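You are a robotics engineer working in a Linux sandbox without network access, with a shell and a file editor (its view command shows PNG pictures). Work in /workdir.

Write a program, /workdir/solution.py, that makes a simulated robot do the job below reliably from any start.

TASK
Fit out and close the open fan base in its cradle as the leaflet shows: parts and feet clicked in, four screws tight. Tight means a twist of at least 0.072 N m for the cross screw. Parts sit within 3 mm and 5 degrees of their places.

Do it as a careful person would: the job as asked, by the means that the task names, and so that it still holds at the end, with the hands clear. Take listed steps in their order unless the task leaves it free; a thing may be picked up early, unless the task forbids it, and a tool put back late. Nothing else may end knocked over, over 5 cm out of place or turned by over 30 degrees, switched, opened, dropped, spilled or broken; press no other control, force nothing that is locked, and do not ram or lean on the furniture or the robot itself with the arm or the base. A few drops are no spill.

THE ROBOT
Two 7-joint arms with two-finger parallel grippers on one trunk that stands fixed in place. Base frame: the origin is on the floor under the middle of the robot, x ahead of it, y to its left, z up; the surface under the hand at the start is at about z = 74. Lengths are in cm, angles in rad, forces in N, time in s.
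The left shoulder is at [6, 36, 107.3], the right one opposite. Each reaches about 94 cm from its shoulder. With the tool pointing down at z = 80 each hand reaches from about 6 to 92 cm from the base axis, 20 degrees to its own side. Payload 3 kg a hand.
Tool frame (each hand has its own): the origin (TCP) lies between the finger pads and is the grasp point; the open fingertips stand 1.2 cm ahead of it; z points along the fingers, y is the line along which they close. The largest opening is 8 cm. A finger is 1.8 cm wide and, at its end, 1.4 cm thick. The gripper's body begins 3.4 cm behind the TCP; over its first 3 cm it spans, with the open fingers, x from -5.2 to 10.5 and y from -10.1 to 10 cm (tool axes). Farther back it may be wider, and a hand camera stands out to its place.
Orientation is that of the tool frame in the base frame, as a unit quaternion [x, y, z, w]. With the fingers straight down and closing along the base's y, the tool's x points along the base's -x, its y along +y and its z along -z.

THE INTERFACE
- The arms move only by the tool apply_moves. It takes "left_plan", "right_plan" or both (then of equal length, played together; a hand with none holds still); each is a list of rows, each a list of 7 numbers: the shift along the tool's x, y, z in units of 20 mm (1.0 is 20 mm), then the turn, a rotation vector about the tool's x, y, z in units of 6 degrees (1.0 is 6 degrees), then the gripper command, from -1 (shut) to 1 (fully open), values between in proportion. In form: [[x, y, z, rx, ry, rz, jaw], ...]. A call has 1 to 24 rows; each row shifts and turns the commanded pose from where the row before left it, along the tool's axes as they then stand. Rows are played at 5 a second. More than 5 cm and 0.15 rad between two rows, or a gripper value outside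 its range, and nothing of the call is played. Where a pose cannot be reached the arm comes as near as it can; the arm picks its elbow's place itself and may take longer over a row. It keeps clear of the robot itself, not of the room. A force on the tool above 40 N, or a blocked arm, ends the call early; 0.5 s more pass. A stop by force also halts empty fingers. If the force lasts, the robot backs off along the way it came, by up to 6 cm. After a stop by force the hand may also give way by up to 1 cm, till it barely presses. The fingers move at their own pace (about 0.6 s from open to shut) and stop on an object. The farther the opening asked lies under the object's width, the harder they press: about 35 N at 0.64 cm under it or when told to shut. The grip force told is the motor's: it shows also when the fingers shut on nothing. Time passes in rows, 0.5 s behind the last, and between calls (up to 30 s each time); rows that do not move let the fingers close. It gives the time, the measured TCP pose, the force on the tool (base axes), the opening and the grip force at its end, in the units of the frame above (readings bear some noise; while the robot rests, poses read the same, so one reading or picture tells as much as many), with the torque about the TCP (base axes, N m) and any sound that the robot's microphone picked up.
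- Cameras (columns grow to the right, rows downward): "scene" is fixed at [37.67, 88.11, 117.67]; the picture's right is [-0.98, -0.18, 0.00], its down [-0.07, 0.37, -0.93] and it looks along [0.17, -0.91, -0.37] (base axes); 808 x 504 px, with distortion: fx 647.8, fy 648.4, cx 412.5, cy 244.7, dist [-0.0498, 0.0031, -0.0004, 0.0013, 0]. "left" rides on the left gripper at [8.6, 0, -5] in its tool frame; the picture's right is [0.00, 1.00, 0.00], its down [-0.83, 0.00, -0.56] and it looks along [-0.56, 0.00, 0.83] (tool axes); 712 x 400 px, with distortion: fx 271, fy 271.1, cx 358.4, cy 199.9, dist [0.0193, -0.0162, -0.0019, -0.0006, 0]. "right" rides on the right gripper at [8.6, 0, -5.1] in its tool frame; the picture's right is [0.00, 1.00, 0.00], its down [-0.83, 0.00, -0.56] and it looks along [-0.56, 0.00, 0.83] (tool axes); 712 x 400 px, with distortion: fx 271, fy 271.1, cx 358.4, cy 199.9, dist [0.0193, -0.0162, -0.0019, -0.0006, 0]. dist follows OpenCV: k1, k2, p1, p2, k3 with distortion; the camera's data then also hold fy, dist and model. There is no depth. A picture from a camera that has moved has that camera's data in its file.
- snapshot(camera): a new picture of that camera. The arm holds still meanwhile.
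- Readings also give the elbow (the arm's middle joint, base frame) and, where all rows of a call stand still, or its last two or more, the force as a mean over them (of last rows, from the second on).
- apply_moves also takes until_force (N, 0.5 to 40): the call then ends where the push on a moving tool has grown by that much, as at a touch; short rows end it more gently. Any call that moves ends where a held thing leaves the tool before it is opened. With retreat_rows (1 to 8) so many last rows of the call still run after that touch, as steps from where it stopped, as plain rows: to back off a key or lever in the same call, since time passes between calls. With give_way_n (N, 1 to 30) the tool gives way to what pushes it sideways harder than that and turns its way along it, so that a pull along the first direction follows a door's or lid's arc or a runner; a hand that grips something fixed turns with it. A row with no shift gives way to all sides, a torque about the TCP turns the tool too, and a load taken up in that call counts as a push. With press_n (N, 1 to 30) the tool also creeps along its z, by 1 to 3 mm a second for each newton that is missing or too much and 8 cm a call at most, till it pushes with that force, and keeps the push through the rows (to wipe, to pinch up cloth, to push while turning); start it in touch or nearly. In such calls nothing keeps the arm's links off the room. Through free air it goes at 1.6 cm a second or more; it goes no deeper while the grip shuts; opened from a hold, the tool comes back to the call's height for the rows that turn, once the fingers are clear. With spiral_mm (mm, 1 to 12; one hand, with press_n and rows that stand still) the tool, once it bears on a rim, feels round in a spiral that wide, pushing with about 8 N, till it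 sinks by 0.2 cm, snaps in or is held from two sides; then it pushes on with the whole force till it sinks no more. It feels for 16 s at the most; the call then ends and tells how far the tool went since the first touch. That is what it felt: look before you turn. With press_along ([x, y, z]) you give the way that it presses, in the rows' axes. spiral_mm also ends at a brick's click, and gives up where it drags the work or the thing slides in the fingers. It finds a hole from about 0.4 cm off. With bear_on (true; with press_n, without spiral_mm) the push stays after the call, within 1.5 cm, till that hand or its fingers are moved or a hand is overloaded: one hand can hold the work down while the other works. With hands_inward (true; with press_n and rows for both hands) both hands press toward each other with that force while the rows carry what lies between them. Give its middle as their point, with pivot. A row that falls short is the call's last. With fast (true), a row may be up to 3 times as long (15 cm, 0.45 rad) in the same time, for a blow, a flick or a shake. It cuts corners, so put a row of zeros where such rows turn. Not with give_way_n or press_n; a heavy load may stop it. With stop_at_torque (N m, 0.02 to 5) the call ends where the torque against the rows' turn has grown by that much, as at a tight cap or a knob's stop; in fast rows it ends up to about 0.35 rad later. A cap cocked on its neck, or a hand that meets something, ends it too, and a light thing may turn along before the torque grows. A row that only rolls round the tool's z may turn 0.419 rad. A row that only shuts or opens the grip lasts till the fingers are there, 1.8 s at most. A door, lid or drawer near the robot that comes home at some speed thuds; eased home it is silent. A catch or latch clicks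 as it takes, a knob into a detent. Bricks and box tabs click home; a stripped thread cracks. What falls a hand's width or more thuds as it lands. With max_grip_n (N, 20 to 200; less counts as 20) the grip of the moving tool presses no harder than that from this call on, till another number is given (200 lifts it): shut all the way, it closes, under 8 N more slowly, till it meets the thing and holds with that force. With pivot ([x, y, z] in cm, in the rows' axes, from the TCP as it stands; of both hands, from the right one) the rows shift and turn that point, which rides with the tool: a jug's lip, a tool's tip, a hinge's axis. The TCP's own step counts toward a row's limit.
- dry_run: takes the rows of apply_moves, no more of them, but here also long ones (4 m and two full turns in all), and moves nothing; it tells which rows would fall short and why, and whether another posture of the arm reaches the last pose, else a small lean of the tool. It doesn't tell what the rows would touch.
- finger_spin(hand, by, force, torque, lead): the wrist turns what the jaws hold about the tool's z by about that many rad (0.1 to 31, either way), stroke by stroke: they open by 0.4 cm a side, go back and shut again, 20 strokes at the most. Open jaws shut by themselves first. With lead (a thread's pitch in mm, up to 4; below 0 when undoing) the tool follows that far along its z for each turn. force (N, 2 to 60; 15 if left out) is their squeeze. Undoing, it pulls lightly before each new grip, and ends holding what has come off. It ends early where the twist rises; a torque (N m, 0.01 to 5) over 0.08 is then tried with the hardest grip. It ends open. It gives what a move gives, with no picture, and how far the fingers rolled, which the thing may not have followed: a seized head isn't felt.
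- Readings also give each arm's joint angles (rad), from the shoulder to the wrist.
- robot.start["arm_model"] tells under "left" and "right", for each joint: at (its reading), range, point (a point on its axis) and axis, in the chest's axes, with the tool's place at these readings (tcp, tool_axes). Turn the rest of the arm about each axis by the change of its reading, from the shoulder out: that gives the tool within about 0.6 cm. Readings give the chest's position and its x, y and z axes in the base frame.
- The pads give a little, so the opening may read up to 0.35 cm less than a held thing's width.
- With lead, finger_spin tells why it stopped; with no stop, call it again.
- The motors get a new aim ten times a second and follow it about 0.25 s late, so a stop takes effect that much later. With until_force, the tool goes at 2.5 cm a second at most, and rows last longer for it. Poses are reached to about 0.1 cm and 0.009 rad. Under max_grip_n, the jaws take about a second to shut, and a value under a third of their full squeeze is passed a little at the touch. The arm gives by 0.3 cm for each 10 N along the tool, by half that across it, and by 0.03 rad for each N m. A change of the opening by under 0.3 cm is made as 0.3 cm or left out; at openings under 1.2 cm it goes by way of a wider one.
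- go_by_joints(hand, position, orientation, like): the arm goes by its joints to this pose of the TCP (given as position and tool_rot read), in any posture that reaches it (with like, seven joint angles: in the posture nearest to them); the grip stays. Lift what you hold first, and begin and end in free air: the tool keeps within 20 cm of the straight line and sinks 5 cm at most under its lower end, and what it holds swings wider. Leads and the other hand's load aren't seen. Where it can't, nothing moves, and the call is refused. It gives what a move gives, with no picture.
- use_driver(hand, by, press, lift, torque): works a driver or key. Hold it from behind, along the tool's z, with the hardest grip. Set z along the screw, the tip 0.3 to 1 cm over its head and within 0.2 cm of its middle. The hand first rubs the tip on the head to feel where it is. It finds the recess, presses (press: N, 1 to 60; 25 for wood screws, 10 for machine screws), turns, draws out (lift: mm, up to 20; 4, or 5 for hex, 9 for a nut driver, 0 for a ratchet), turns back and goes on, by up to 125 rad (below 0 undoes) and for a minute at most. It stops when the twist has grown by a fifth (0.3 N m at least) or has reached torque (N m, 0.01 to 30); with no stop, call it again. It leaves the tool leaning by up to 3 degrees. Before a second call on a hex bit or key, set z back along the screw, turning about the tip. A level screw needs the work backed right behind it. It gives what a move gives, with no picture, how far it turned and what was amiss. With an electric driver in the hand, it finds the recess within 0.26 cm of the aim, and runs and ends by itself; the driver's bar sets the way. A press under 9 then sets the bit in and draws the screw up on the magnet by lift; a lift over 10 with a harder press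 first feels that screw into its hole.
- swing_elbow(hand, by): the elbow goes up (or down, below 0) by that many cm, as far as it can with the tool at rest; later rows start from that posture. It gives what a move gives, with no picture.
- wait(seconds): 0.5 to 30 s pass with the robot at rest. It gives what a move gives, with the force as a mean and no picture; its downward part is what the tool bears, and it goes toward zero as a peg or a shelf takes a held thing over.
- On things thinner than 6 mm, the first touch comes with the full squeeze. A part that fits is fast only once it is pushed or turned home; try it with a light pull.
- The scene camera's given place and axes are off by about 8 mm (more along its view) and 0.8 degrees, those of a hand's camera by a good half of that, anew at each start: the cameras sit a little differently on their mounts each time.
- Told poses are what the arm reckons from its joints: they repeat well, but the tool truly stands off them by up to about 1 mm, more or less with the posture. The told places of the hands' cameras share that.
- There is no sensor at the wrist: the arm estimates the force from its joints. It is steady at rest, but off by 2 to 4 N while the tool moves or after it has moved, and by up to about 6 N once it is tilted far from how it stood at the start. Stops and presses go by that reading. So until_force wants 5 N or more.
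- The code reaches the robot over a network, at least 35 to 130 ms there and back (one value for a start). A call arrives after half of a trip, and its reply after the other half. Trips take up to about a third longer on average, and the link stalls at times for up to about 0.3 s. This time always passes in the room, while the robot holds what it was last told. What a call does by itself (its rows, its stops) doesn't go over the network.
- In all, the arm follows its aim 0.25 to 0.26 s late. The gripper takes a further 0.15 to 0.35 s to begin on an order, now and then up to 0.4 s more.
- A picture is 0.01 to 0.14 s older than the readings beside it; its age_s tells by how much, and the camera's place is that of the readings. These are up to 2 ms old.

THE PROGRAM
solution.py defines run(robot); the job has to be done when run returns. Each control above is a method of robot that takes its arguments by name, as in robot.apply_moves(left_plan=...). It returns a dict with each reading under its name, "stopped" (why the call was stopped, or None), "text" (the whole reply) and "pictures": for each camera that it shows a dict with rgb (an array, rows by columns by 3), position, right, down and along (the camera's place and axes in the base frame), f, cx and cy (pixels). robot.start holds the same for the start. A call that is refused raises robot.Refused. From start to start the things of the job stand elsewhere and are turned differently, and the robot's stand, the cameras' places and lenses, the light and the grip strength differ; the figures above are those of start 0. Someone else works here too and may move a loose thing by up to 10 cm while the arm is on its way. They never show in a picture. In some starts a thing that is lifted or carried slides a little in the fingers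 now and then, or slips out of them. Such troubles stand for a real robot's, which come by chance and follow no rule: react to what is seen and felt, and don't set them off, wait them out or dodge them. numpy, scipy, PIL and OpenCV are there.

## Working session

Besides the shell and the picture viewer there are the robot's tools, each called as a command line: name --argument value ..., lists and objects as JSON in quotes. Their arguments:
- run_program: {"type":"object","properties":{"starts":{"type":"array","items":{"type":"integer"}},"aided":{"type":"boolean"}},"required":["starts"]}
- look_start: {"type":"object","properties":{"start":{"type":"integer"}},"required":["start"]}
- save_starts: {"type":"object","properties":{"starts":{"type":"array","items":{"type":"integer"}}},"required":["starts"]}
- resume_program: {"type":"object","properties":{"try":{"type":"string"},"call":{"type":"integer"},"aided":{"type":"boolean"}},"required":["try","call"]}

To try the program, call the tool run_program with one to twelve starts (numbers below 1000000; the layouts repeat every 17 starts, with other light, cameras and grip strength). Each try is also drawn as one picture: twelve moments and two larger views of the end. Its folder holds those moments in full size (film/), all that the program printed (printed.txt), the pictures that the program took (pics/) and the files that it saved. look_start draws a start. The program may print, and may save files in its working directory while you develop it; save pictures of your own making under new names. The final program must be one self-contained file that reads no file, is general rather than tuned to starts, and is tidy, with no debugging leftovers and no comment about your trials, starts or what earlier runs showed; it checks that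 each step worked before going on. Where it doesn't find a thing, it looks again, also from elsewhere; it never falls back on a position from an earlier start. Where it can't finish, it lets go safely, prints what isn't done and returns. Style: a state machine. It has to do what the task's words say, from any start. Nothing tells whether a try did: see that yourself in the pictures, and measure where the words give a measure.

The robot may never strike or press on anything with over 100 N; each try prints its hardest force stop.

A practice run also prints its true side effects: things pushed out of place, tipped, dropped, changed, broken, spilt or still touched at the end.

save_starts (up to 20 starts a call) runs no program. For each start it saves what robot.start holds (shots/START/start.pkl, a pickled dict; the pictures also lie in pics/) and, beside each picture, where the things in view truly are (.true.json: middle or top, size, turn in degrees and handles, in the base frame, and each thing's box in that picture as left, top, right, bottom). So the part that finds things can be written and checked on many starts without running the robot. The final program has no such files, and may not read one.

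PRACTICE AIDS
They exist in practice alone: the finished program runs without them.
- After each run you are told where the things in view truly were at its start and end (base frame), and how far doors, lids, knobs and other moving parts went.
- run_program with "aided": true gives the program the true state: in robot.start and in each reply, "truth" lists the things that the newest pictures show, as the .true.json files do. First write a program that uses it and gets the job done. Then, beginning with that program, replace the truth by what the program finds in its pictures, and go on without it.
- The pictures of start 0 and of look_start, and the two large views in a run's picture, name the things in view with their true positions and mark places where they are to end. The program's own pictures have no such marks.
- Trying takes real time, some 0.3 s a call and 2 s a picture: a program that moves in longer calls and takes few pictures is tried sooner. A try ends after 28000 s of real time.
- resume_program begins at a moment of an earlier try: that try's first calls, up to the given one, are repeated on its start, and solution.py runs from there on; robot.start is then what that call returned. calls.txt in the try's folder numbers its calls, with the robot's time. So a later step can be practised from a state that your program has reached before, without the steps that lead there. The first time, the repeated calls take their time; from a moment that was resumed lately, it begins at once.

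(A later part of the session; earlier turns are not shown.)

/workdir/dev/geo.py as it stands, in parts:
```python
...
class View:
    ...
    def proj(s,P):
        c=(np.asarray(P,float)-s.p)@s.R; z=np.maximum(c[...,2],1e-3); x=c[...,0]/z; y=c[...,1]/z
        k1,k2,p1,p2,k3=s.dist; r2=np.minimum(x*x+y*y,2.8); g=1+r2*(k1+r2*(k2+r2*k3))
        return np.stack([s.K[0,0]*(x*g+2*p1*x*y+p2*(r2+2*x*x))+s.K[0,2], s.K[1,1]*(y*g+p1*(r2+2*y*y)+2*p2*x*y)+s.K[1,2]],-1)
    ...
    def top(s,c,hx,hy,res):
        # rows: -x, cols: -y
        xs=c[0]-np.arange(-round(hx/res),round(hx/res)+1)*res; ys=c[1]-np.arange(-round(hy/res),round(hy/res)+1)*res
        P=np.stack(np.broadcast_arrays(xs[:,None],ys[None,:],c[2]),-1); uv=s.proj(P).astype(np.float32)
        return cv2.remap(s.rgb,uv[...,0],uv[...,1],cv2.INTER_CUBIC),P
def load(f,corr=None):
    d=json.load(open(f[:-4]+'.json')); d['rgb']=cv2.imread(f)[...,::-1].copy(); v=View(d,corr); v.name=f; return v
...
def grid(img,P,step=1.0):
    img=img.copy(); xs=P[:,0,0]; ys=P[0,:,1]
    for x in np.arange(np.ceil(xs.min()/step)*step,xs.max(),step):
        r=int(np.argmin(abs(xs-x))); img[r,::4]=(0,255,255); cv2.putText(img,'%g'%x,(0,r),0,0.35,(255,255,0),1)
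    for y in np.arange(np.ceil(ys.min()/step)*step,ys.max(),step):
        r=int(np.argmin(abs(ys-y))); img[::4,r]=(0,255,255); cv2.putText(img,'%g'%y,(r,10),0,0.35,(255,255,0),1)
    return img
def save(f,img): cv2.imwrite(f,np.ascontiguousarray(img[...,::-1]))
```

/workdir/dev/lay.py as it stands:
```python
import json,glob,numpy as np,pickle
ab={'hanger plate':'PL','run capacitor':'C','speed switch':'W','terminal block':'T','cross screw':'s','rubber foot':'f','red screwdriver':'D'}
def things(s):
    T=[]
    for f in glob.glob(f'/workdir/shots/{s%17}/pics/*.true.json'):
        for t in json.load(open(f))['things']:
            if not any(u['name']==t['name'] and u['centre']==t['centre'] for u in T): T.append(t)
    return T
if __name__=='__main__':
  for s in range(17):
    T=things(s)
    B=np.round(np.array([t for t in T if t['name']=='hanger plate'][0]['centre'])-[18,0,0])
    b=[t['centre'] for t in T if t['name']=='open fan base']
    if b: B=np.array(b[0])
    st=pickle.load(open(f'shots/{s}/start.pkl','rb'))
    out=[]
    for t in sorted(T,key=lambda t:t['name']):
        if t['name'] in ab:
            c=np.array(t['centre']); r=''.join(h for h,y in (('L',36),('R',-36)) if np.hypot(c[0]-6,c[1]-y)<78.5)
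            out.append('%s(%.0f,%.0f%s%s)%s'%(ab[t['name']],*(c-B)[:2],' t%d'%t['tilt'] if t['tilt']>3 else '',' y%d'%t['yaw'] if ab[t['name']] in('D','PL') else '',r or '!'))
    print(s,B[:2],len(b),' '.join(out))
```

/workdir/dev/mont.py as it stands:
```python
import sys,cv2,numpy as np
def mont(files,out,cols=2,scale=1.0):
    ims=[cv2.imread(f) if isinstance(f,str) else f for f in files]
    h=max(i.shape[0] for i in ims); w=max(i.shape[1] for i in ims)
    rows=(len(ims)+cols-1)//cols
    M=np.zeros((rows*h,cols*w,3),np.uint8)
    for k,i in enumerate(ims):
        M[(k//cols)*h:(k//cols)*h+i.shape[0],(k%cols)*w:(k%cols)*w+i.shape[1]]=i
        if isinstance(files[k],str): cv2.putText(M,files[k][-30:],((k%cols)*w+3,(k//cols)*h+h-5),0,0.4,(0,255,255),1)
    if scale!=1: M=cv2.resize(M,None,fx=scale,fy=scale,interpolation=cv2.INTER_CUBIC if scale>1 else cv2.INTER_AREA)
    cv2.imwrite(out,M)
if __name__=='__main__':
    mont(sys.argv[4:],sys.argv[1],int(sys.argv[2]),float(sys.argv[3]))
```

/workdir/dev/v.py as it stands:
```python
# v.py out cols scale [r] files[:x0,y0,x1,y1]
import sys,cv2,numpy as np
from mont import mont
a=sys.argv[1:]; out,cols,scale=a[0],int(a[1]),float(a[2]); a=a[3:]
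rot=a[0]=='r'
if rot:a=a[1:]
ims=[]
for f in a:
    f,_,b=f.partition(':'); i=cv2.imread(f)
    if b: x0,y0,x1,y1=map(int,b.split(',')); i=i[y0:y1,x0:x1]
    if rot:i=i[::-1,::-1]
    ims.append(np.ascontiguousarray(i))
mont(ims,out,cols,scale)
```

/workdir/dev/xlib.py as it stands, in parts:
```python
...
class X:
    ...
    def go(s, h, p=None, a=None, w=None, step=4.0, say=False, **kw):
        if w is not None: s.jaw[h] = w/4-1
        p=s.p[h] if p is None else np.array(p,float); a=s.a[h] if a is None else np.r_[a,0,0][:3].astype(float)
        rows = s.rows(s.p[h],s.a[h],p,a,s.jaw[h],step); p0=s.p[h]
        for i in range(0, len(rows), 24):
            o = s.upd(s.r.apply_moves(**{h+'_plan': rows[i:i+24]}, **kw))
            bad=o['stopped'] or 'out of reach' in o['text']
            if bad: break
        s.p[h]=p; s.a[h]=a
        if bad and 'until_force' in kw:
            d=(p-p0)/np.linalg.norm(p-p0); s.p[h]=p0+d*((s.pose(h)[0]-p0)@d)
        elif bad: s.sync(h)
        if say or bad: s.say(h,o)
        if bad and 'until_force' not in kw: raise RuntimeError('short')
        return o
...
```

View /tmp/a.png

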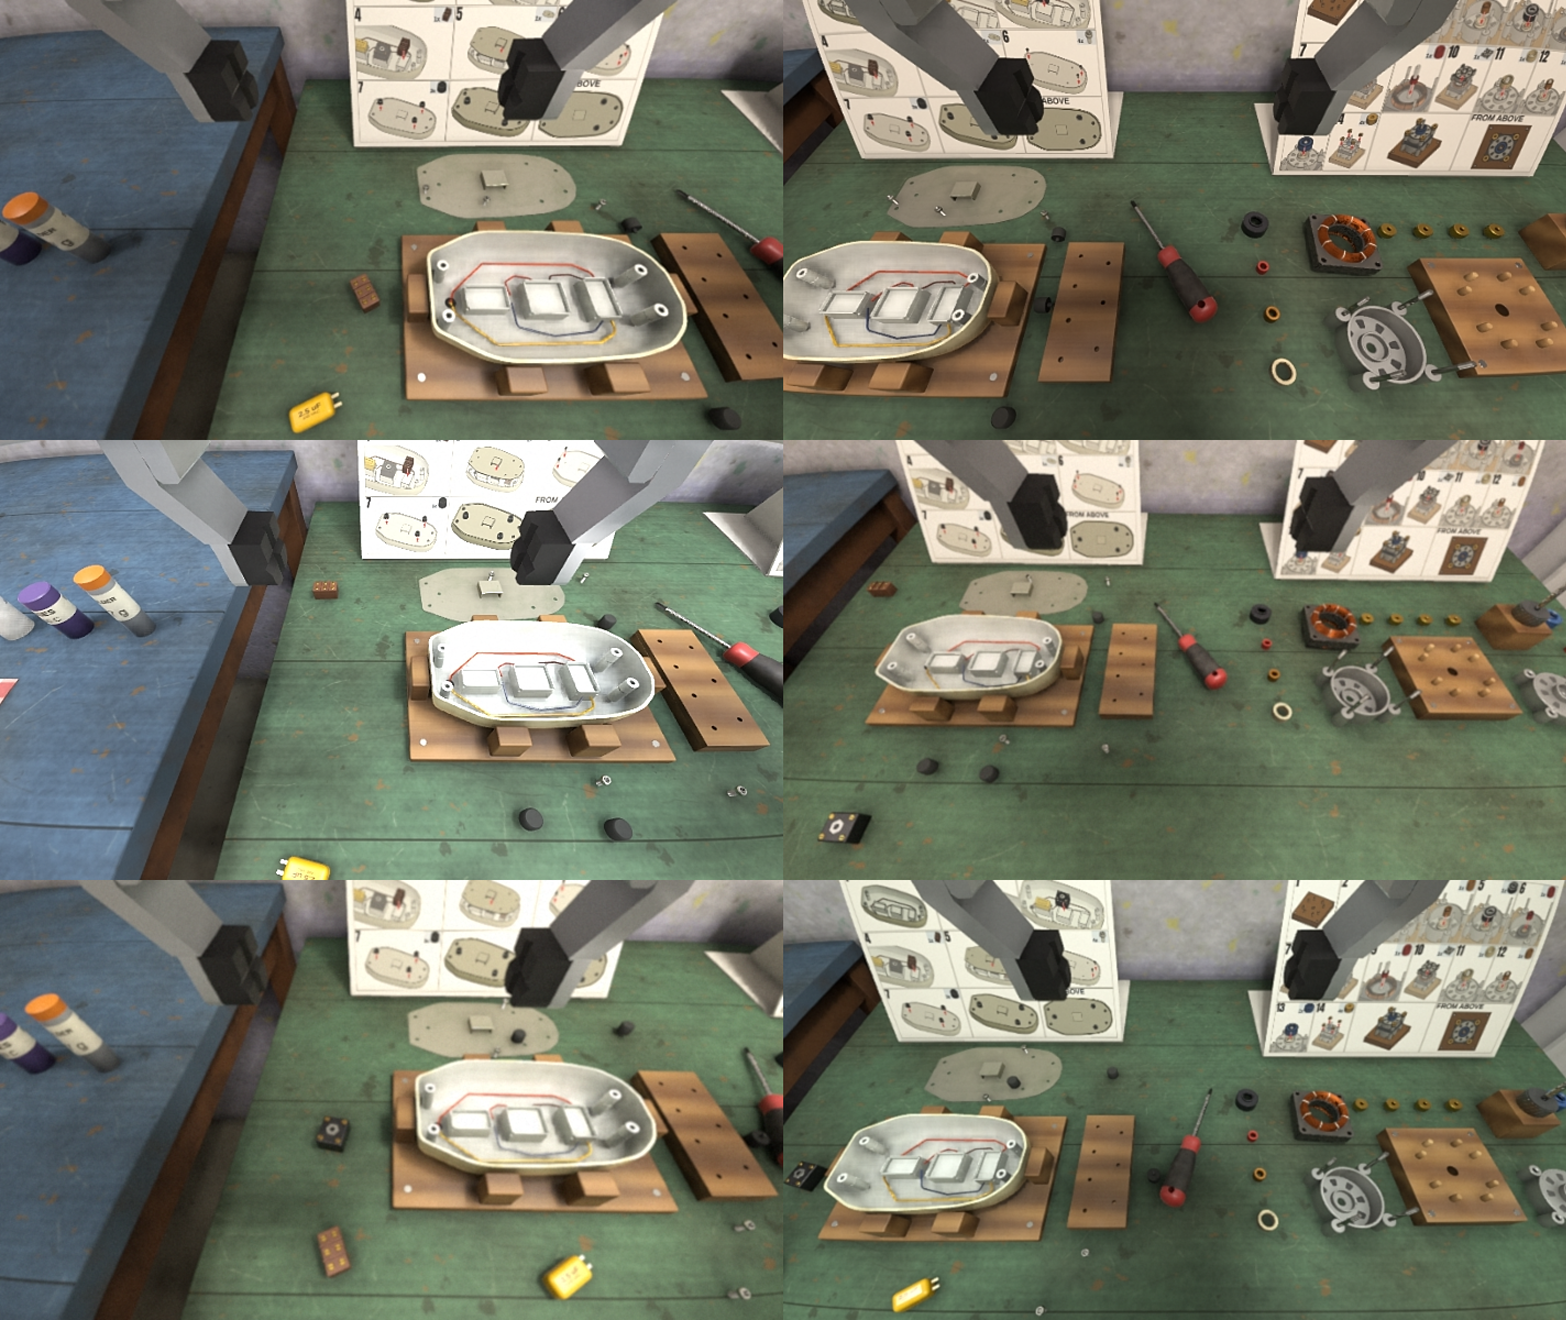

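```bash
cd /workdir
python - <<'EOF'
import pickle,numpy as np
st=pickle.load(open('shots/0/start.pkl','rb'))
print(st.keys())
for h in ('left','right'):
    m=st['arm_model'][h]
    for k,v in m.items():
        if isinstance(v,list) and isinstance(v[0],dict):
            for j in v: print(j)
        else: print(k,v)
EOF
cd dev; python v.py /tmp/a.png 2 1 ../runs/018_start0/film/{02,10}*.png ../runs/015_start0/film/{03,09}*.png
```

```text
dict_keys(['stopped', 'text', 't', 'left_position', 'left_tool_rot', 'left_force', 'left_moment', 'left_width', 'left_gripper_force', 'left_joint angles', 'left_elbow', 'right_position', 'right_tool_rot', 'right_force', 'right_moment', 'right_width', 'right_gripper_force', 'right_joint angles', 'right_elbow', 'chest position', 'chest axes', 'pictures', 'arm_model'])
at [0.23998, -0.15499, 0.08465, 2.27835, 0.01536, 1.0191, 0.31468]
range [[-2.86234, 2.86234], [-1.72788, 1.72788], [-2.86234, 2.86234], [0.10472, 3.03687], [-2.86234, 2.86234], [-0.57596, 3.12414], [-3.64774, 2.07694]]
point [[6.0, 36.0, 0.0], [6.0, 36.0, 0.0], [1.26, 37.16, 31.22], [8.99, 34.55, 32.49], [44.13, 22.94, 19.33], [44.13, 22.94, 19.33], [52.48, 20.22, 8.62]]
axis [[0.0, 0.0, -1.0], [0.2377, 0.9713, 0.0], [0.1499, -0.0367, -0.988], [0.318, 0.948, 0.013], [-0.8088, 0.2641, 0.5254], [0.3104, 0.9506, 0.0], [0.0013, -0.0005, 1.0]]
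slides [False, False, False, False, False, False, False]
tcp [52.46, 20.22, -1.38]
tool_axes [[-1.0, 0.001, 0.0014], [0.001, 1.0, 0.0005], [-0.0013, 0.0005, -1.0]]
at [0.12235, -0.03211, 0.10681, 2.15583, 0.00332, 1.01997, 0.22567]
range [[-2.86234, 2.86234], [-1.72788, 1.72788], [-2.86234, 2.86234], [0.10472, 3.03687], [-2.86234, 2.86234], [-0.57596, 3.12414], [-3.64774, 2.07694]]
point [[6.0, -36.0, 0.0], [6.0, -36.0, 0.0], [4.99, -36.12, 31.58], [13.02, -34.25, 31.85], [49.07, -25.89, 18.69], [49.07, -25.89, 18.69], [57.63, -23.91, 7.97]]
axis [[0.0, 0.0, 1.0], [-0.1221, 0.9925, 0.0], [-0.0318, -0.0039, 0.9995], [-0.2272, 0.9739, -0.0034], [0.829, 0.1915, -0.5254], [-0.2255, 0.9743, -0.0006], [-0.0021, -0.0011, -1.0]]
slides [False, False, False, False, False, False, False]
tcp [57.61, -23.93, -2.03]
tool_axes [[-1.0, -0.0018, 0.0021], [-0.0018, 1.0, -0.0011], [-0.0021, -0.0011, -1.0]]
```

View /tmp/a.png

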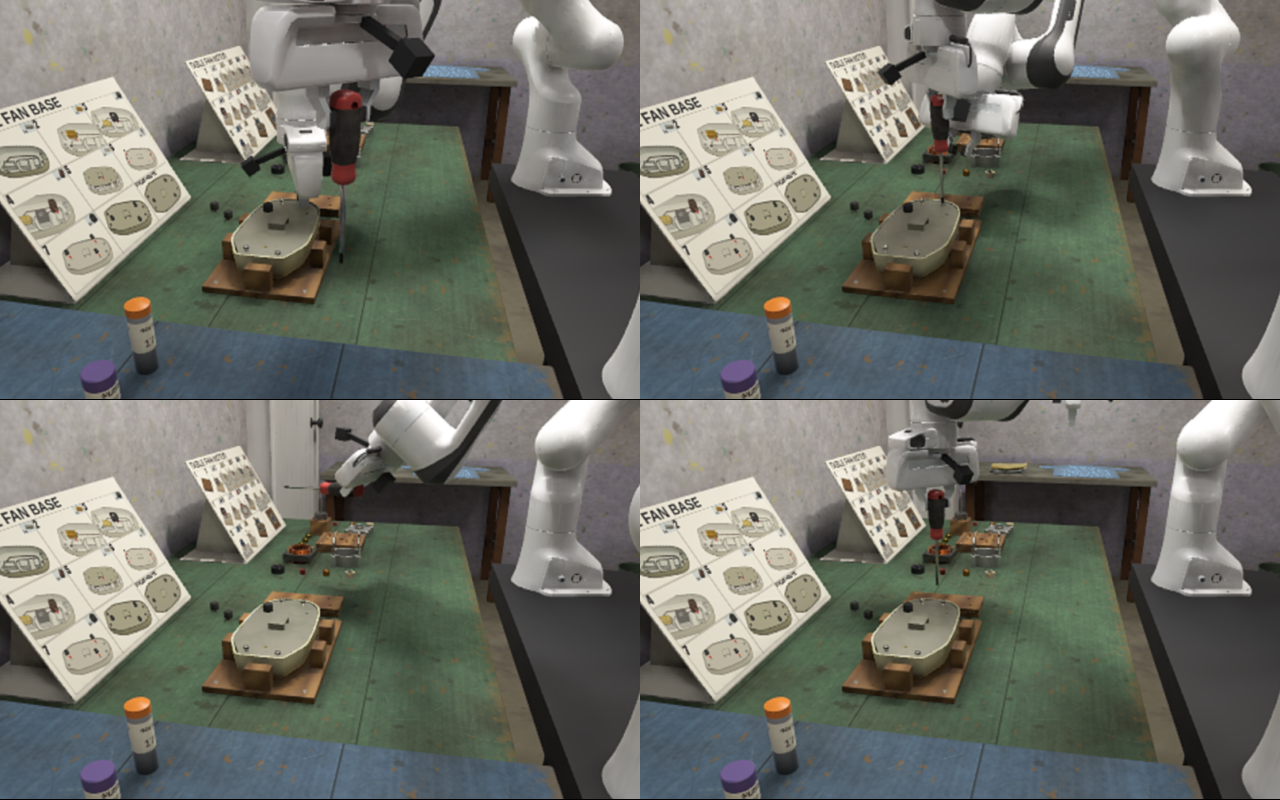

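```bash
mkdir -p /workdir/dev/src && cd /workdir/dev && python - <<'EOF'
from geo import *
import pickle
cl=pickle.load(open('ba1.pkl','rb'))[0]
v=load('../runs/002_start0/pics/016_left.png',cl)
im,P=v.top([58.96,11.0,79.9],10,15,.025); a=grid(im,P-[58.96,11,0])
v=load('../runs/002_start0/pics/022_left.png',cl)
im,P=v.top([77.2,11.0,74.1],8,15,.025); b=grid(im,P-[77.2,11,0])
save('/tmp/a.png',np.vstack([a,b]))
print(v.p,open('../runs/002_start0/pics/022_left.json').read())
EOF
```

```text
[69.45955245 10.68146575 93.72142789] {"position": [69.47, 10.99, 93.55], "right": [0.0018, 1.0, -0.0006], "down": [0.955, -0.0015, 0.2965], "along": [0.2965, -0.0011, -0.955], "f": 271.0, "cx": 358.4, "cy": 199.9, "fy": 271.1, "dist": [0.0193, -0.0162, -0.0019, -0.0006, 0], "model": "radial", "age_s": 0.026}
```

View /tmp/a.png

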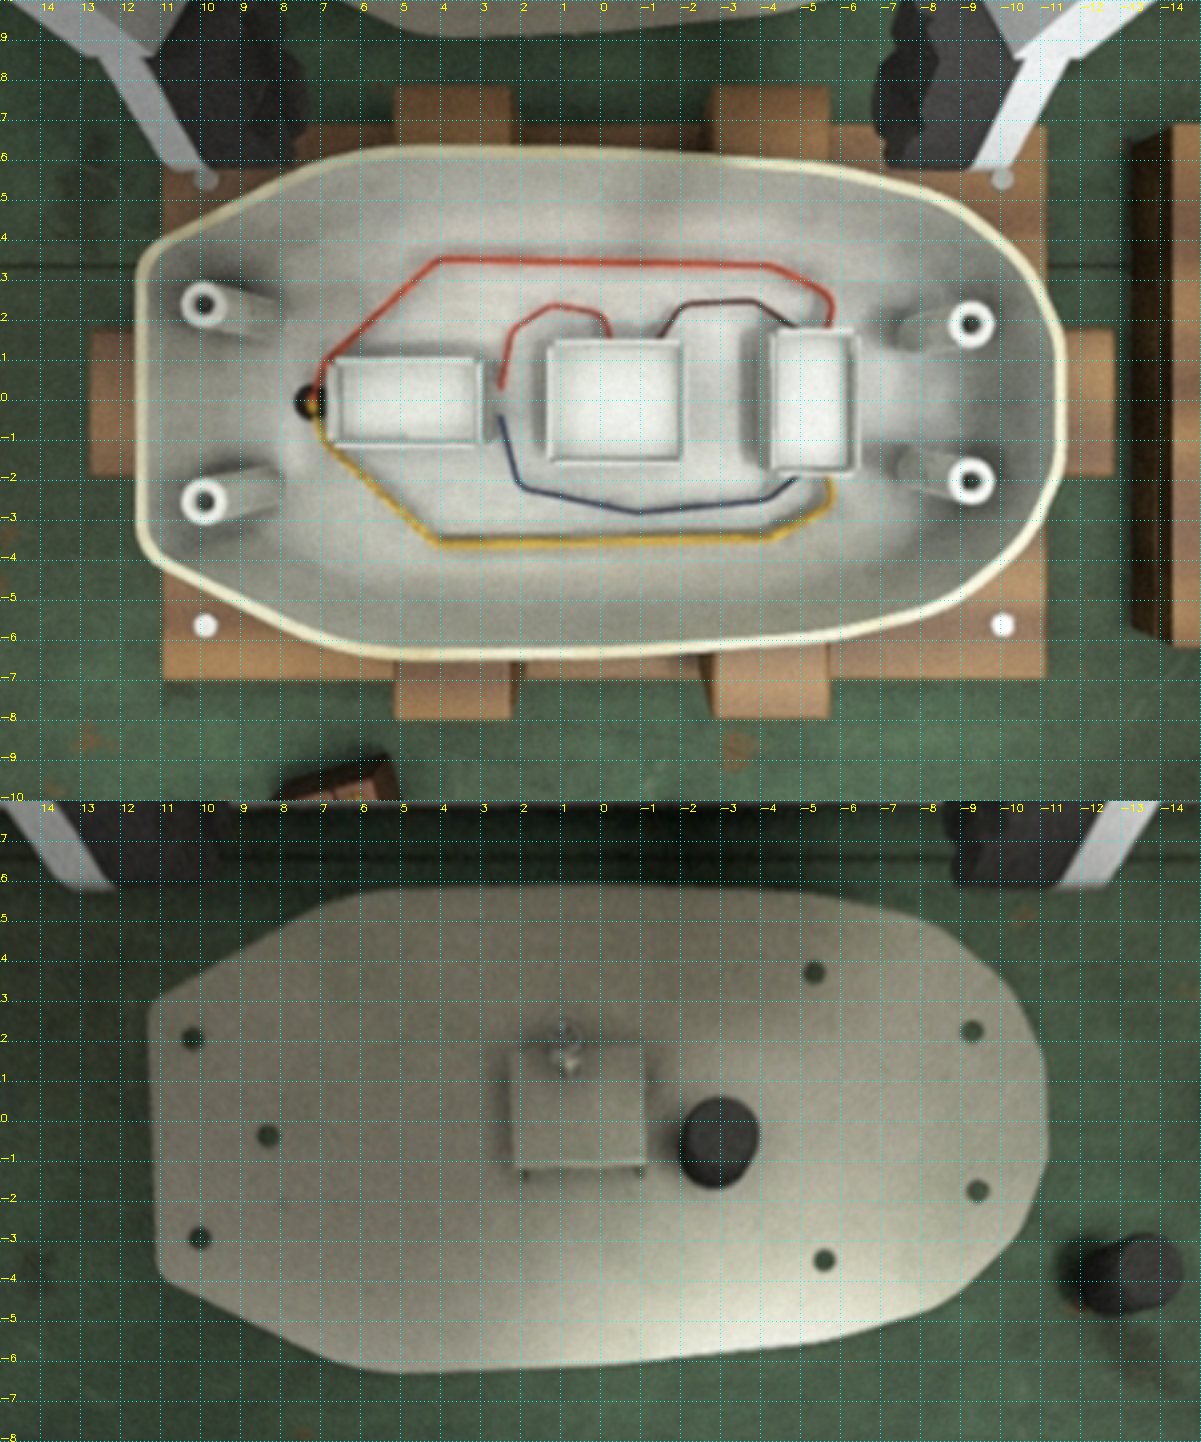

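```bash
cd /workdir/dev && cat > src/00_head.py <<'EOF'
"""Fits out and closes the fan base: three parts, the plate, four screws, three feet.

Lengths are in cm and angles in degrees. The file has five layers: the shapes of the things,
seeing, moving, planning, and the state machine that does the job.
"""
import itertools

import cv2
import numpy as np
from scipy.optimize import least_squares
from scipy.spatial.transform import Rotation

# ---------------------------------------------------------------------------------- geometry

UP = np.array([0.0, 0.0, 1.0])


def unit(v):
    return v / np.maximum(np.linalg.norm(v, axis=-1, keepdims=True), 1e-9)


def dot(a, b):
    return np.sum(a * b, axis=-1)


def wrap(angle, period=360.0):
    return (angle + period / 2) % period - period / 2


def heading(v):
    return np.degrees(np.arctan2(v[..., 1], v[..., 0]))


def apart(a, b):
    """The level distance between two points."""
    return np.linalg.norm((np.asarray(a) - b)[..., :2], axis=-1)


def at_height(point, z):
    return np.array([point[0], point[1], z])


def rot(axes, *angles):
    return Rotation.from_euler(axes, angles, degrees=True).as_matrix().reshape(3, 3)


def ring(radius, z, count=32):
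    a = np.arange(count) * 2 * np.pi / count
    return np.c_[radius * np.cos(a), radius * np.sin(a), np.full(count, z)]


def lattice(*axes):
    """All combinations of the given values, one a row."""
    return np.stack(np.meshgrid(*axes, indexing='ij'), -1).reshape(-1, len(axes)).astype(float)


def span(low, high, step):
    return np.linspace(low, high, int(np.ceil(abs(high - low) / step - 1e-6)) + 1)


class Pose:
    """A rigid placement. Calling it carries points from its own frame to the outer one."""

    def __init__(self, p=(0, 0, 0), R=None):
        self.p = np.array(p, float)
        self.R = np.eye(3) if R is None else R

    @classmethod
    def level(cls, x, y, yaw, z=0.0):
        return cls((x, y, z), rot('Z', yaw))

    def __call__(self, points):
        return np.asarray(points, float) @ self.R.T + self.p

    def __matmul__(self, other):
        return Pose(self(other.p), self.R @ other.R)

    def inv(self):
        return Pose(-self.p @ self.R, self.R.T)

    def moved(self, shift=(0, 0, 0), turn=(0, 0, 0)):
        """Shifted, and turned about its own origin by a rotation vector (outer axes, rad)."""
        return Pose(self.p + shift, cv2.Rodrigues(np.array(turn, float))[0] @ self.R)

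    @property
    def yaw(self):
        return heading(self.R[:, 0])

    @property
    def tilt(self):
        return np.degrees(np.arccos(np.clip(self.R[2, 2], -1, 1)))


class Trouble(Exception):
    """A step did not work; it may be tried again."""

EOF
cat > src/30_arm.py <<'EOF'

# ---------------------------------------------------------------------------------- moving

def hand_rot(angles):
    """The tool's axes for (yaw, pitch, roll). All zero: fingers down, camera toward the robot.

    A positive pitch lowers the camera's side of the hand.
    """
    turn = Rotation.from_euler('ZYX', np.asarray(angles, float) * [1, -1, 1], degrees=True)
    return turn.as_matrix() * [-1, 1, -1]


def hand_angles(R, near_yaw):
    a = Rotation.from_matrix(R * [-1, 1, -1]).as_euler('ZYX', degrees=True) * [1, -1, 1]
    a[..., 0] = near_yaw + wrap(a[..., 0] - near_yaw)
    return a


def finger_points(width):
    """Points on the fingers' outside, in the tool frame."""
    across = span(-0.9, 0.9, 0.6)
    one = np.vstack([lattice(across, span(0, 1.45, 0.5), [1.2]), lattice([-0.9, 0.9], [0, 1.5], [0.4, -0.6]),
                     lattice([-1, 0, 1], [2.1], [-1.6]), lattice([-1, 0, 1], [2.7], [-2.8])]) + [0, width / 2, 0]
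    return np.vstack([one, one * [1, -1, 1]])


HAND_POINTS = np.vstack([
    lattice([-1.8, 0, 1.8], span(-10.1, 10.1, 1.5), [-3.4]),       # palm
    lattice([-3.2, 3.2], span(-10.1, 10.1, 3), [-8]),
    lattice([-3.4, -5.3], [-2, 0, 2], [-4.4]),                     # box behind the palm
    lattice([4, 6.5], [-2.3, 0, 2.3], [-5]),                       # camera on its bracket
    lattice([8.5, 10.5], [-2.3, 0, 2.3], [-3.5]),
    lattice([11.8], [-2.3, 2.3], [-5.6]),
    ring(4.6, -12, 8), ring(6, -18, 8), ring(6, -26, 8)])          # wrist


class Ground:
    """Heights of all that stands on the bench, on a grid round the cradle."""
    CELL = 0.1
    CORNER = np.array([-45.0, -75.0])
    SIZE = (950, 1350)
    MARGINS = (0.1, 0.5, 1.2)

    def __init__(self, cradle, solids=()):
        self.to_cradle = cradle.inv()
        heights = np.full(self.SIZE, TABLE, np.float32)
        x = self.CORNER[0] + self.CELL * np.arange(self.SIZE[0])[:, None]
        y = self.CORNER[1] + self.CELL * np.arange(self.SIZE[1])[None, :]
        for edge, low, high in LEAFLETS:
            heights += np.clip((x - edge) * 1.5, 0, 28) * ((low < y) & (y < high))
        for points in sorted(FIXTURES + [self.to_cradle(s) for s in solids], key=lambda s: s[:, 2].max()):
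            hull = cv2.convexHull(np.round((points[:, 1::-1] - self.CORNER[::-1]) / self.CELL).astype(np.int32))
            cv2.fillConvexPoly(heights, hull, float(points[:, 2].max()))
        sizes = [2 * round(m / self.CELL) + 1 for m in self.MARGINS]
        self.maps = [cv2.dilate(heights, cv2.getStructuringElement(cv2.MORPH_ELLIPSE, (n, n))) for n in sizes]

    def gap(self, points, margin=0):
        """How high the points are above what is under them, widened by one of the MARGINS."""
        cell = np.round((self.to_cradle(points)[..., :2] - self.CORNER) / self.CELL).astype(int)
        cell = np.clip(cell, 0, np.array(self.SIZE) - 1)
        return points[..., 2] - self.maps[margin][cell[..., 0], cell[..., 1]]

    def clearance(self, points, pos, R, margin):
        return self.gap(points @ np.swapaxes(R, -1, -2) + pos[..., None, :], margin).min(-1)

    def room(self, pos, angles, width, margin=0):
        """Free height under a hand; its body is given a wider berth than its fingers."""
        R = hand_rot(angles)
        return np.minimum(self.clearance(finger_points(width), pos, R, margin),
                          self.clearance(HAND_POINTS, pos, R, min(margin + 1, 2)) - 0.2)


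class Arm:
    """One arm. It keeps the commanded pose, since the robot takes steps from that."""
    UPPER, FORE, WRIST, FLANGE = 32.66, 39.28, 8.8, 20.7
    REACH = 71.0

    def __init__(self, robot, side):
        self.robot, self.side = robot, side
        self.sign = 1 if side == 'left' else -1
        model = robot.start['arm_model'][side]
        self.shoulder = np.add(robot.start['chest position'], model['point'][0])
        self.twist_range = np.sort(self.sign * np.degrees(model['range'][6]))
        self.reply = robot.start
        self.angles = np.zeros(3)
        self.jaw = 8.0
        self.mount = np.zeros(6)
        self.sync()

    def read(self, name):
        return np.array(self.reply[f'{self.side}_{name}'], float)

    @property
    def tool(self):
        return Pose(self.read('position'), Rotation.from_quat(self.read('tool_rot')).as_matrix())

    @property
    def width(self):
        return float(self.read('width'))

    def sync(self):
        self.pos, self.angles = self.tool.p, hand_angles(self.tool.R, self.angles[0])

    def posture(self, pos, angles):
        """Spare reach (cm), spare turn of the last joint, wrist bend and wrist centre."""
        R = hand_rot(angles)
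        z = R[..., 2]
        flange = pos - self.FLANGE * z
        forearm = unit((flange - self.shoulder) * [1, 1, 0])
        for _ in range(3):
            back = -unit(forearm - z * dot(forearm, z)[..., None])
            wrist = flange + self.WRIST * back
            line = wrist - self.shoulder
            length = np.linalg.norm(line, axis=-1)
            cosine = (length ** 2 + self.FORE ** 2 - self.UPPER ** 2) / (2 * length * self.FORE)
            slope = np.arcsin(line[..., 2] / length) - np.arccos(np.clip(cosine, -1, 1)) - 0.212
            forearm = unit(line * [1, 1, 0]) * np.cos(slope)[..., None] + UP * np.sin(slope)[..., None]
        rough = np.asarray(angles)[..., 0] - heading(line)
        twist = rough + wrap(np.degrees(np.arctan2(dot(back, R[..., 1]), dot(back, R[..., 0]))) - rough)
        spare = np.minimum(twist - self.twist_range[0], self.twist_range[1] - twist)
        bend = np.degrees(np.arccos(np.clip(dot(forearm, z), -1, 1)))
        return np.minimum(self.REACH - length, length - 24), spare, bend, wrist

    def reaches(self, pos, angles, spare_turn=8):
        reach, turn, bend, wrist = self.posture(pos, angles)
        return (reach > 0) & (turn > spare_turn) & (bend > 10) & (wrist[..., 2] > TABLE + 11)

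    def play(self, rows, **options):
        """Plays rows of (shift in cm, turn in degrees, opening in cm). True if none was cut short."""
        rows = np.array(rows, float) / [2, 2, 2, 6, 6, 6, 4] - [0, 0, 0, 0, 0, 0, 1]
        for first in range(0, len(rows), 24):
            plan = {self.side + '_plan': rows[first:first + 24].tolist()}
            self.reply = self.robot.apply_moves(**plan, **options)
            if self.reply['stopped'] or 'out of reach' in self.reply['text']:
                return False
        return True

    def rows(self, path, step=4.5):
        """Rows that lead through the poses (position, angles) of a path."""
        rows, last = [], np.r_[self.pos, self.angles]
        for pos, angles in path:
            goal = np.r_[pos, angles]
            count = max(np.linalg.norm(goal[:3] - last[:3]) / step, np.linalg.norm(goal[3:] - last[3:]) / 8, 1)
            poses = np.linspace(last, goal, int(np.ceil(count)) + 1)
            R = hand_rot(poses[:, 3:])
            shifts = np.einsum('nij,ni->nj', R[:-1], np.diff(poses[:, :3], axis=0))
            turns = Rotation.from_matrix(R[:-1].transpose(0, 2, 1) @ R[1:]).as_rotvec(degrees=True)
            rows += [[*shift, *turn, self.jaw] for shift, turn in zip(shifts, turns)]
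            last = goal
        return rows

    def follow(self, path, step=4.5):
        if not self.play(self.rows(path, step)):
            self.sync()
            raise Trouble(f"the {self.side} arm stopped: {self.reply['stopped'] or 'out of reach'}")
        self.pos, self.angles = (np.array(v, float) for v in path[-1])

    def go(self, pos, angles=None, step=4.5):
        self.follow([(pos, self.angles if angles is None else angles)], step)

    def rise(self, height, step=4.5):
        """Goes straight up, and takes up the commanded pose anew if pressing has shifted it."""
        self.go(self.pos + height * UP, step=step)
        off = Rotation.from_matrix(self.tool.R.T @ hand_rot(self.angles)).magnitude()
        if np.linalg.norm(self.tool.p - self.pos) > 0.2 or off > 0.012:
            self.sync()

    def route(self, ground, pos, angles, load=None, via=()):
        """A path to a pose that arches over what is in the way and stays within reach."""
        corners = np.array([self.pos, *via, pos], float)
        lengths = np.r_[0, np.cumsum(np.linalg.norm(np.diff(corners, axis=0), axis=1) + 1e-6)]
        turn = np.subtract(angles, self.angles)
        t = np.linspace(0, 1, int(max(lengths[-1] / 4, np.linalg.norm(turn) / 7.5)) + 2)
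        points = np.column_stack([np.interp(t * lengths[-1], lengths, c) for c in corners.T])
        turns = self.angles + t[:, None] * turn
        inner = np.minimum(t, 1 - t)
        if abs(turn[0]) > 40:
            turns[:, 1:] *= np.clip(1 - inner / 0.35, 0, 1)[:, None]
        berth = np.clip(0.25 * lengths[-1] + 0.04 * np.abs(turn).sum(), 0.3, 1.6)
        for _ in range(3):
            free = ground.room(points, turns, max(self.jaw, self.width), 2)
            if load is not None:
                free = np.minimum(free, ground.clearance(load, points, hand_rot(turns), 2))
            needed = np.pad(points[:, 2] + berth - free, 1, mode='edge')
            points[:, 2] = np.max([points[:, 2], needed[:-2], needed[1:-1], needed[2:]], axis=0)
            short = np.maximum(0, -self.posture(points, turns)[0]) * (inner > 0) * (apart(points, self.shoulder) > 50)
            points -= unit((points - self.shoulder) * [1, 1, 0]) * short[:, None]
        return list(zip(points, turns)) + [(pos, angles)]

    def shoot(self):
        return View(self.robot.snapshot(camera=self.side)['pictures'][self.side], self)

EOF
cat > src/10_shapes.py <<'EOF'

# ---------------------------------------------------------------------------------- shapes
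# The cradle, the base and the plate share one kind of frame: x ahead, y along the base toward
# its flat end, z as in the room.

TABLE = 74.0
BOARD_TOP, HOLDER_TOP, PLATE_TOP, RIM_TOP = 75.2, 75.8, 79.7, 79.9


def slab(x0, x1, y0, y1, z):
    return np.array([[x0, y0, z], [x1, y0, z], [x1, y1, z], [x0, y1, z]], float)


def mirrored(half, z):
    half = np.c_[half, np.full(len(half), z)]
    return np.vstack([half, half[::-1] * [-1, 1, 1]])


RIM = mirrored([(3.1, 11.63), (3.7, 11.45), (4.15, 10.95), (5.95, 7.4), (6.35, 6.1), (6.45, 4.8), (6.4, 0.5),
                (6.05, -5.2), (5.7, -7), (5.15, -8.65), (4.3, -9.8), (3.2, -10.85), (1.6, -11.55), (0.5, -11.65)], RIM_TOP)
BOARD = slab(-8.7, 8.7, -14, 14, BOARD_TOP)
HOLDER = slab(-7.5, 8.5, -24.7, -17.4, HOLDER_TOP)
FIXTURES = [RIM, BOARD, HOLDER,
            slab(-1.9, 1.9, -13.8, 13.8, 78.5), slab(-8.5, 8.5, 2.3, 5.6, 78.5), slab(-8.5, 8.5, -6.2, -2.9, 78.5),
            slab(-9, 15, -46, -40.7, 76.2), slab(-12, 16, -75, -46, 83),     # the motor kit
            slab(-45, 50, 34, 60, 84), slab(-12, 16, 39, 60, 95)]            # the side table with its bottles
LEAFLETS = [(26, -20, 20), (21, -75, -39)]                                   # lower edge, from y, to y

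EOF
cat > src/20_see.py <<'EOF'

# ---------------------------------------------------------------------------------- seeing

class View:
    def __init__(self, picture, arm):
        self.picture = picture

EOF
python - <<'EOF'
import glob,pickle,numpy as np,types
exec(''.join(open(f).read() for f in sorted(glob.glob('src/*.py'))))
rb=types.SimpleNamespace(start=pickle.load(open('../shots/0/start.pkl','rb')))
seen=set()
for f in sorted(glob.glob('../runs/0*/snap*.pkl')):
    S=pickle.load(open(f,'rb'))
    for h in('left','right'):
        if h+'_position' not in S: continue
        A=Arm(rb,h); A.reply=S; q=np.degrees(S[h+'_joint angles']); A.angles[0]=q[6]*A.sign-30*A.sign; A.sync()
        key=(h,round(A.angles[1]/15),round(A.angles[0]/60))
        if key in seen: continue
        seen.add(key); r=A.posture(A.pos,A.angles)
        print(h,A.pos.round(),A.angles.round(),'reach %.1f spare %.0f bend %.0f'%r[:3],r[3].round()[2],'true spare %.0f'%min(q[6]+209,119-q[6]),q.round())
EOF
```

```text
left [59. 17. 80.] [-90.  -0.   0.] reach 23.0 spare 139 bend 28 101.0 true spare 144 [-50.  83.  78. 117. -89.  76. -25.]
right [ 45. -40. 105.] [ 0. -0. -0.] reach 11.5 spare 125 bend 58 126.0 true spare 123 [ -1. -26.  -5. 148.  -3.  58.  -4.]
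left [59. 17. 86.] [-90.   0.   0.] reach 23.3 spare 139 bend 34 106.0 true spare 145 [-51.  76.  82. 118. -81.  76. -26.]
left [77. 11. 84.] [ 2. -0.  0.] reach 4.4 spare 98 bend 55 104.0 true spare 94 [13. 54.  9. 71. -9. 56. 25.]
left [63. 11. 91.] [  0. -34.  -0.] reach 4.9 spare 102 bend 94 113.0 true spare 97 [10. 46. 15. 74.  2. 93. 22.]
left [62. 19. 85.] [  0. -20.  -0.] reach 13.7 spare 107 bend 64 107.0 true spare 102 [  5.  35.  12. 102.  -1.  63.  17.]
left [57. 21. 81.] [-226.   -1.   -1.] reach 20.0 spare -0 bend 24 102.0 true spare 31 [ -32.   34.   45.  129.  -46.   34. -178.]
left [ 50. -21.  82.] [-199.  -41.    0.] reach 14.3 spare 124 bend 21 98.0 true spare 140 [  30.   47.   27.   99. -100.   34.  -69.]
left [ 59. -12.  97.] [-42.  48.  -0.] reach 20.4 spare 120 bend 14 104.0 true spare 120 [ 41.  28.   1. 118.   0. -14.  -1.]
right [ 50. -23.  93.] [48. 45. -0.] reach 8.0 spare 87 bend 23 111.0 true spare 146 [ 97. -37. -90. 165.  11. -17. -63.]
left [ 59. -12.  94.] [-42.  36.   0.] reach 18.3 spare 138 bend 3 106.0 true spare 120 [ 43.  28.  -1. 114.   1.   1.  -1.]
left [ 59. -12.  94.] [-42.  12.   0.] reach 12.0 spare 119 bend 40 113.0 true spare 120 [43. 31. -1. 97.  1. 40. -1.]
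right [59.  5. 87.] [70. 10. -0.] reach 15.9 spare 160 bend 32 106.0 true spare 138 [  5.  38.  34. 107. -25.  35. -19.]
left [62. 21. 98.] [46.  0.  1.] reach 20.2 spare 58 bend 52 119.0 true spare 57 [ 11.  11.   4. 117.  -2.  52.  62.]
right [55. -4. 90.] [70. 30.  0.] reach 20.0 spare 126 bend 19 107.0 true spare 135 [-10.  22.  44. 133.  34.   8. -74.]
right [57.  2. 88.] [200.  -0.   0.] reach 16.4 spare 45 bend 43 109.0 true spare 45 [  36.   28.    0.  109.   -0.   43. -164.]
right [57.  2. 81.] [-40.  -0.   0.] reach 16.1 spare 43 bend 36 102.0 true spare 69 [ 76.  48. -44. 105.  45.  46.  50.]
right [57.  2. 81.] [104.   0.   0.] reach 16.0 spare 141 bend 36 102.0 true spare 129 [ 55.  38. -20. 107.  20.  39. -80.]
right [57.  2. 81.] [56.  0.  0.] reach 16.1 spare 139 bend 36 102.0 true spare 157 [ 64.  41. -30. 106.  30.  41. -38.]
left [57.  2. 98.] [-160.    0.    0.] reach 17.1 spare 83 bend 53 119.0 true spare 82 [  36.   17.   -2.  110.    1.   53. -127.]
```

```bash
cd /workdir/dev && python - <<'EOF'
from geo import *
from lay import things
import pickle
def uvl(c): c=np.array(c,float)+4; return np.array([np.log(c[1]/c[0]),np.log(c[1]/c[2]),c.mean()-4])
rows={}
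for s in range(17):
  T=things(s); B=[t['centre'] for t in T if t['name']=='open fan base']
  for h in('left','right'):
    v=load(f'../shots/{s}/pics/000_{h}.png'); im=cv2.GaussianBlur(v.rgb.astype(np.float32),(0,0),1)
    u=np.log((im[...,1]+4)/(im[...,0]+4)); w=np.log((im[...,1]+4)/(im[...,2]+4)); m=(u>.1)&(w>.05)
    t0=uvl(np.median(im[m],0)); rows.setdefault('table',[]).append(t0)
    def add(n,c): a=uvl(c); rows.setdefault(n,[]).append(np.r_[a[:2],a[2]/t0[2],a[:2]-t0[:2]])
    for t in json.load(open(f'../shots/{s}/pics/000_{h}.true.json'))['things']:
        x0,y0,x1,y1=t['box']; cx,cy=(x0+x1)//2,(y0+y1)//2; r=max(1,min(x1-x0,y1-y0)//4)
        if 10<cx<700 and 10<cy<390: add(t['name'],np.median(im[cy-r:cy+r+1,cx-r:cx+r+1].reshape(-1,3),0))
    if B:
        for n,P in (('white',[0,-.4,-.5]),('wood',[0,-21,-1.7])):
            p=v.proj(np.array(B[0])+P).astype(int)
            if 5<p[0]<707 and 5<p[1]<395: add(n,im[p[1],p[0]])
np.set_printoptions(precision=2,suppress=True,linewidth=200)
for k,r in rows.items():
    if len(r)>8: print('%-16s'%k,len(r),*np.percentile(r,[5,50,95],axis=0))
EOF
```

```text
Traceback (most recent call last):
  File "<stdin>", line 14, in <module>
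KeyError: 'box'
```

```bash
cd /workdir/dev && cat > t3.py <<'EOF'
from geo import *
from lay import things
import pickle
def uvl(c): c=np.array(c,float)+4; return np.array([np.log(c[1]/c[0]),np.log(c[1]/c[2]),c.mean()-4])
rows={}
for s in range(17):
  T=things(s); B=[t['centre'] for t in T if t['name']=='open fan base']
  for h in('left','right'):
    v=load(f'../shots/{s}/pics/000_{h}.png'); im=cv2.GaussianBlur(v.rgb.astype(np.float32),(0,0),1)
    u=np.log((im[...,1]+4)/(im[...,0]+4)); w=np.log((im[...,1]+4)/(im[...,2]+4)); m=(u>.1)&(w>.05)
    t0=uvl(np.median(im[m],0)); rows.setdefault('table',[]).append(t0)
    def add(n,c): a=uvl(c); rows.setdefault(n,[]).append(np.r_[a[:2],a[2]/t0[2],a[:2]-t0[:2]])
    for t in json.load(open(f'../shots/{s}/pics/000_{h}.true.json'))['things']:
        if 'box' not in t: continue
        x0,y0,x1,y1=t['box']; cx,cy=(x0+x1)//2,(y0+y1)//2; r=max(1,min(x1-x0,y1-y0)//4)
        if 10<cx<700 and 10<cy<390: add(t['name'],np.median(im[cy-r:cy+r+1,cx-r:cx+r+1].reshape(-1,3),0))
    if B:
        for n,P in (('white',[0,-.4,-.5]),('wood',[0,-21,-1.7])):
            p=v.proj(np.array(B[0])+P).astype(int)
            if 5<p[0]<707 and 5<p[1]<395: add(n,im[p[1],p[0]])
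np.set_printoptions(precision=2,suppress=True,linewidth=200)
for k,r in rows.items():
    if len(r)>8: print('%-16s'%k,len(r),*np.nanpercentile(r,[5,50,95],axis=0))
EOF
python t3.py 2>/dev/null
```

```text
table            34 [ 0.14  0.18 71.38] [ 0.18  0.24 86.62] [  0.21   0.29 112.09]
hanger plate     34 [-0.06  0.09  1.29 -0.21 -0.1 ] [-0.02  0.15  1.53 -0.2  -0.09] [ 0.02  0.19  1.74 -0.19 -0.07]
run capacitor    18 [-0.26  0.69  1.31 -0.43  0.43] [-0.22  1.42  1.53 -0.4   1.19] [-0.08  1.66  2.12 -0.27  1.47]
terminal block   25 [-0.39  0.22  0.69 -0.55 -0.02] [-0.33  0.32  0.88 -0.5   0.09] [-0.24  0.4   1.35 -0.43  0.14]
cross screw      109 [-0.06  0.05  0.84 -0.21 -0.16] [ 0.01  0.12  1.19 -0.18 -0.11] [ 0.07  0.19  1.74 -0.12 -0.06]
rubber foot      86 [-0.04  0.02  0.4  -0.2  -0.18] [ 0.01  0.08  0.61 -0.17 -0.16] [ 0.05  0.14  0.76 -0.15 -0.13]
red screwdriver  26 [-0.25  0.06  0.62 -0.45 -0.15] [-0.05  0.14  0.83 -0.24 -0.1 ] [ 0.02  0.27  0.98 -0.16  0.04]
open fan base    18 [-0.08  0.    1.83 -0.24 -0.19] [-0.03  0.06  2.09 -0.21 -0.18] [ 0.    0.09  2.38 -0.19 -0.17]
white            18 [-0.04 -0.    2.09 -0.2  -0.25] [-0.    0.03  2.76 -0.18 -0.2 ] [ 0.02  0.06  3.07 -0.16 -0.18]
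wood             18 [-0.34  0.29  0.77 -0.49  0.07] [-0.29  0.33  1.09 -0.46  0.1 ] [-0.25  0.4   1.25 -0.45  0.15]
sleeve bush      11 [-0.43  0.61  0.54 -0.59  0.38] [-0.32  0.76  0.77 -0.52  0.53] [-0.28  0.87  0.9  -0.47  0.62]
felt ring        15 [-0.07  0.15  0.5  -0.22 -0.04] [ 0.03  0.22  0.75 -0.17 -0.  ] [ 0.12  0.3   0.97 -0.06  0.03]
solder tube      15 [-0.16  0.04  1.08 -0.35 -0.16] [-0.06  0.08  1.32 -0.24 -0.14] [-0.02  0.21  1.54 -0.21 -0.05]
speed switch     20 [-0.09  0.03  0.45 -0.25 -0.23] [-0.03  0.07  0.62 -0.21 -0.16] [ 0.05  0.16  1.15 -0.17 -0.1 ]
```

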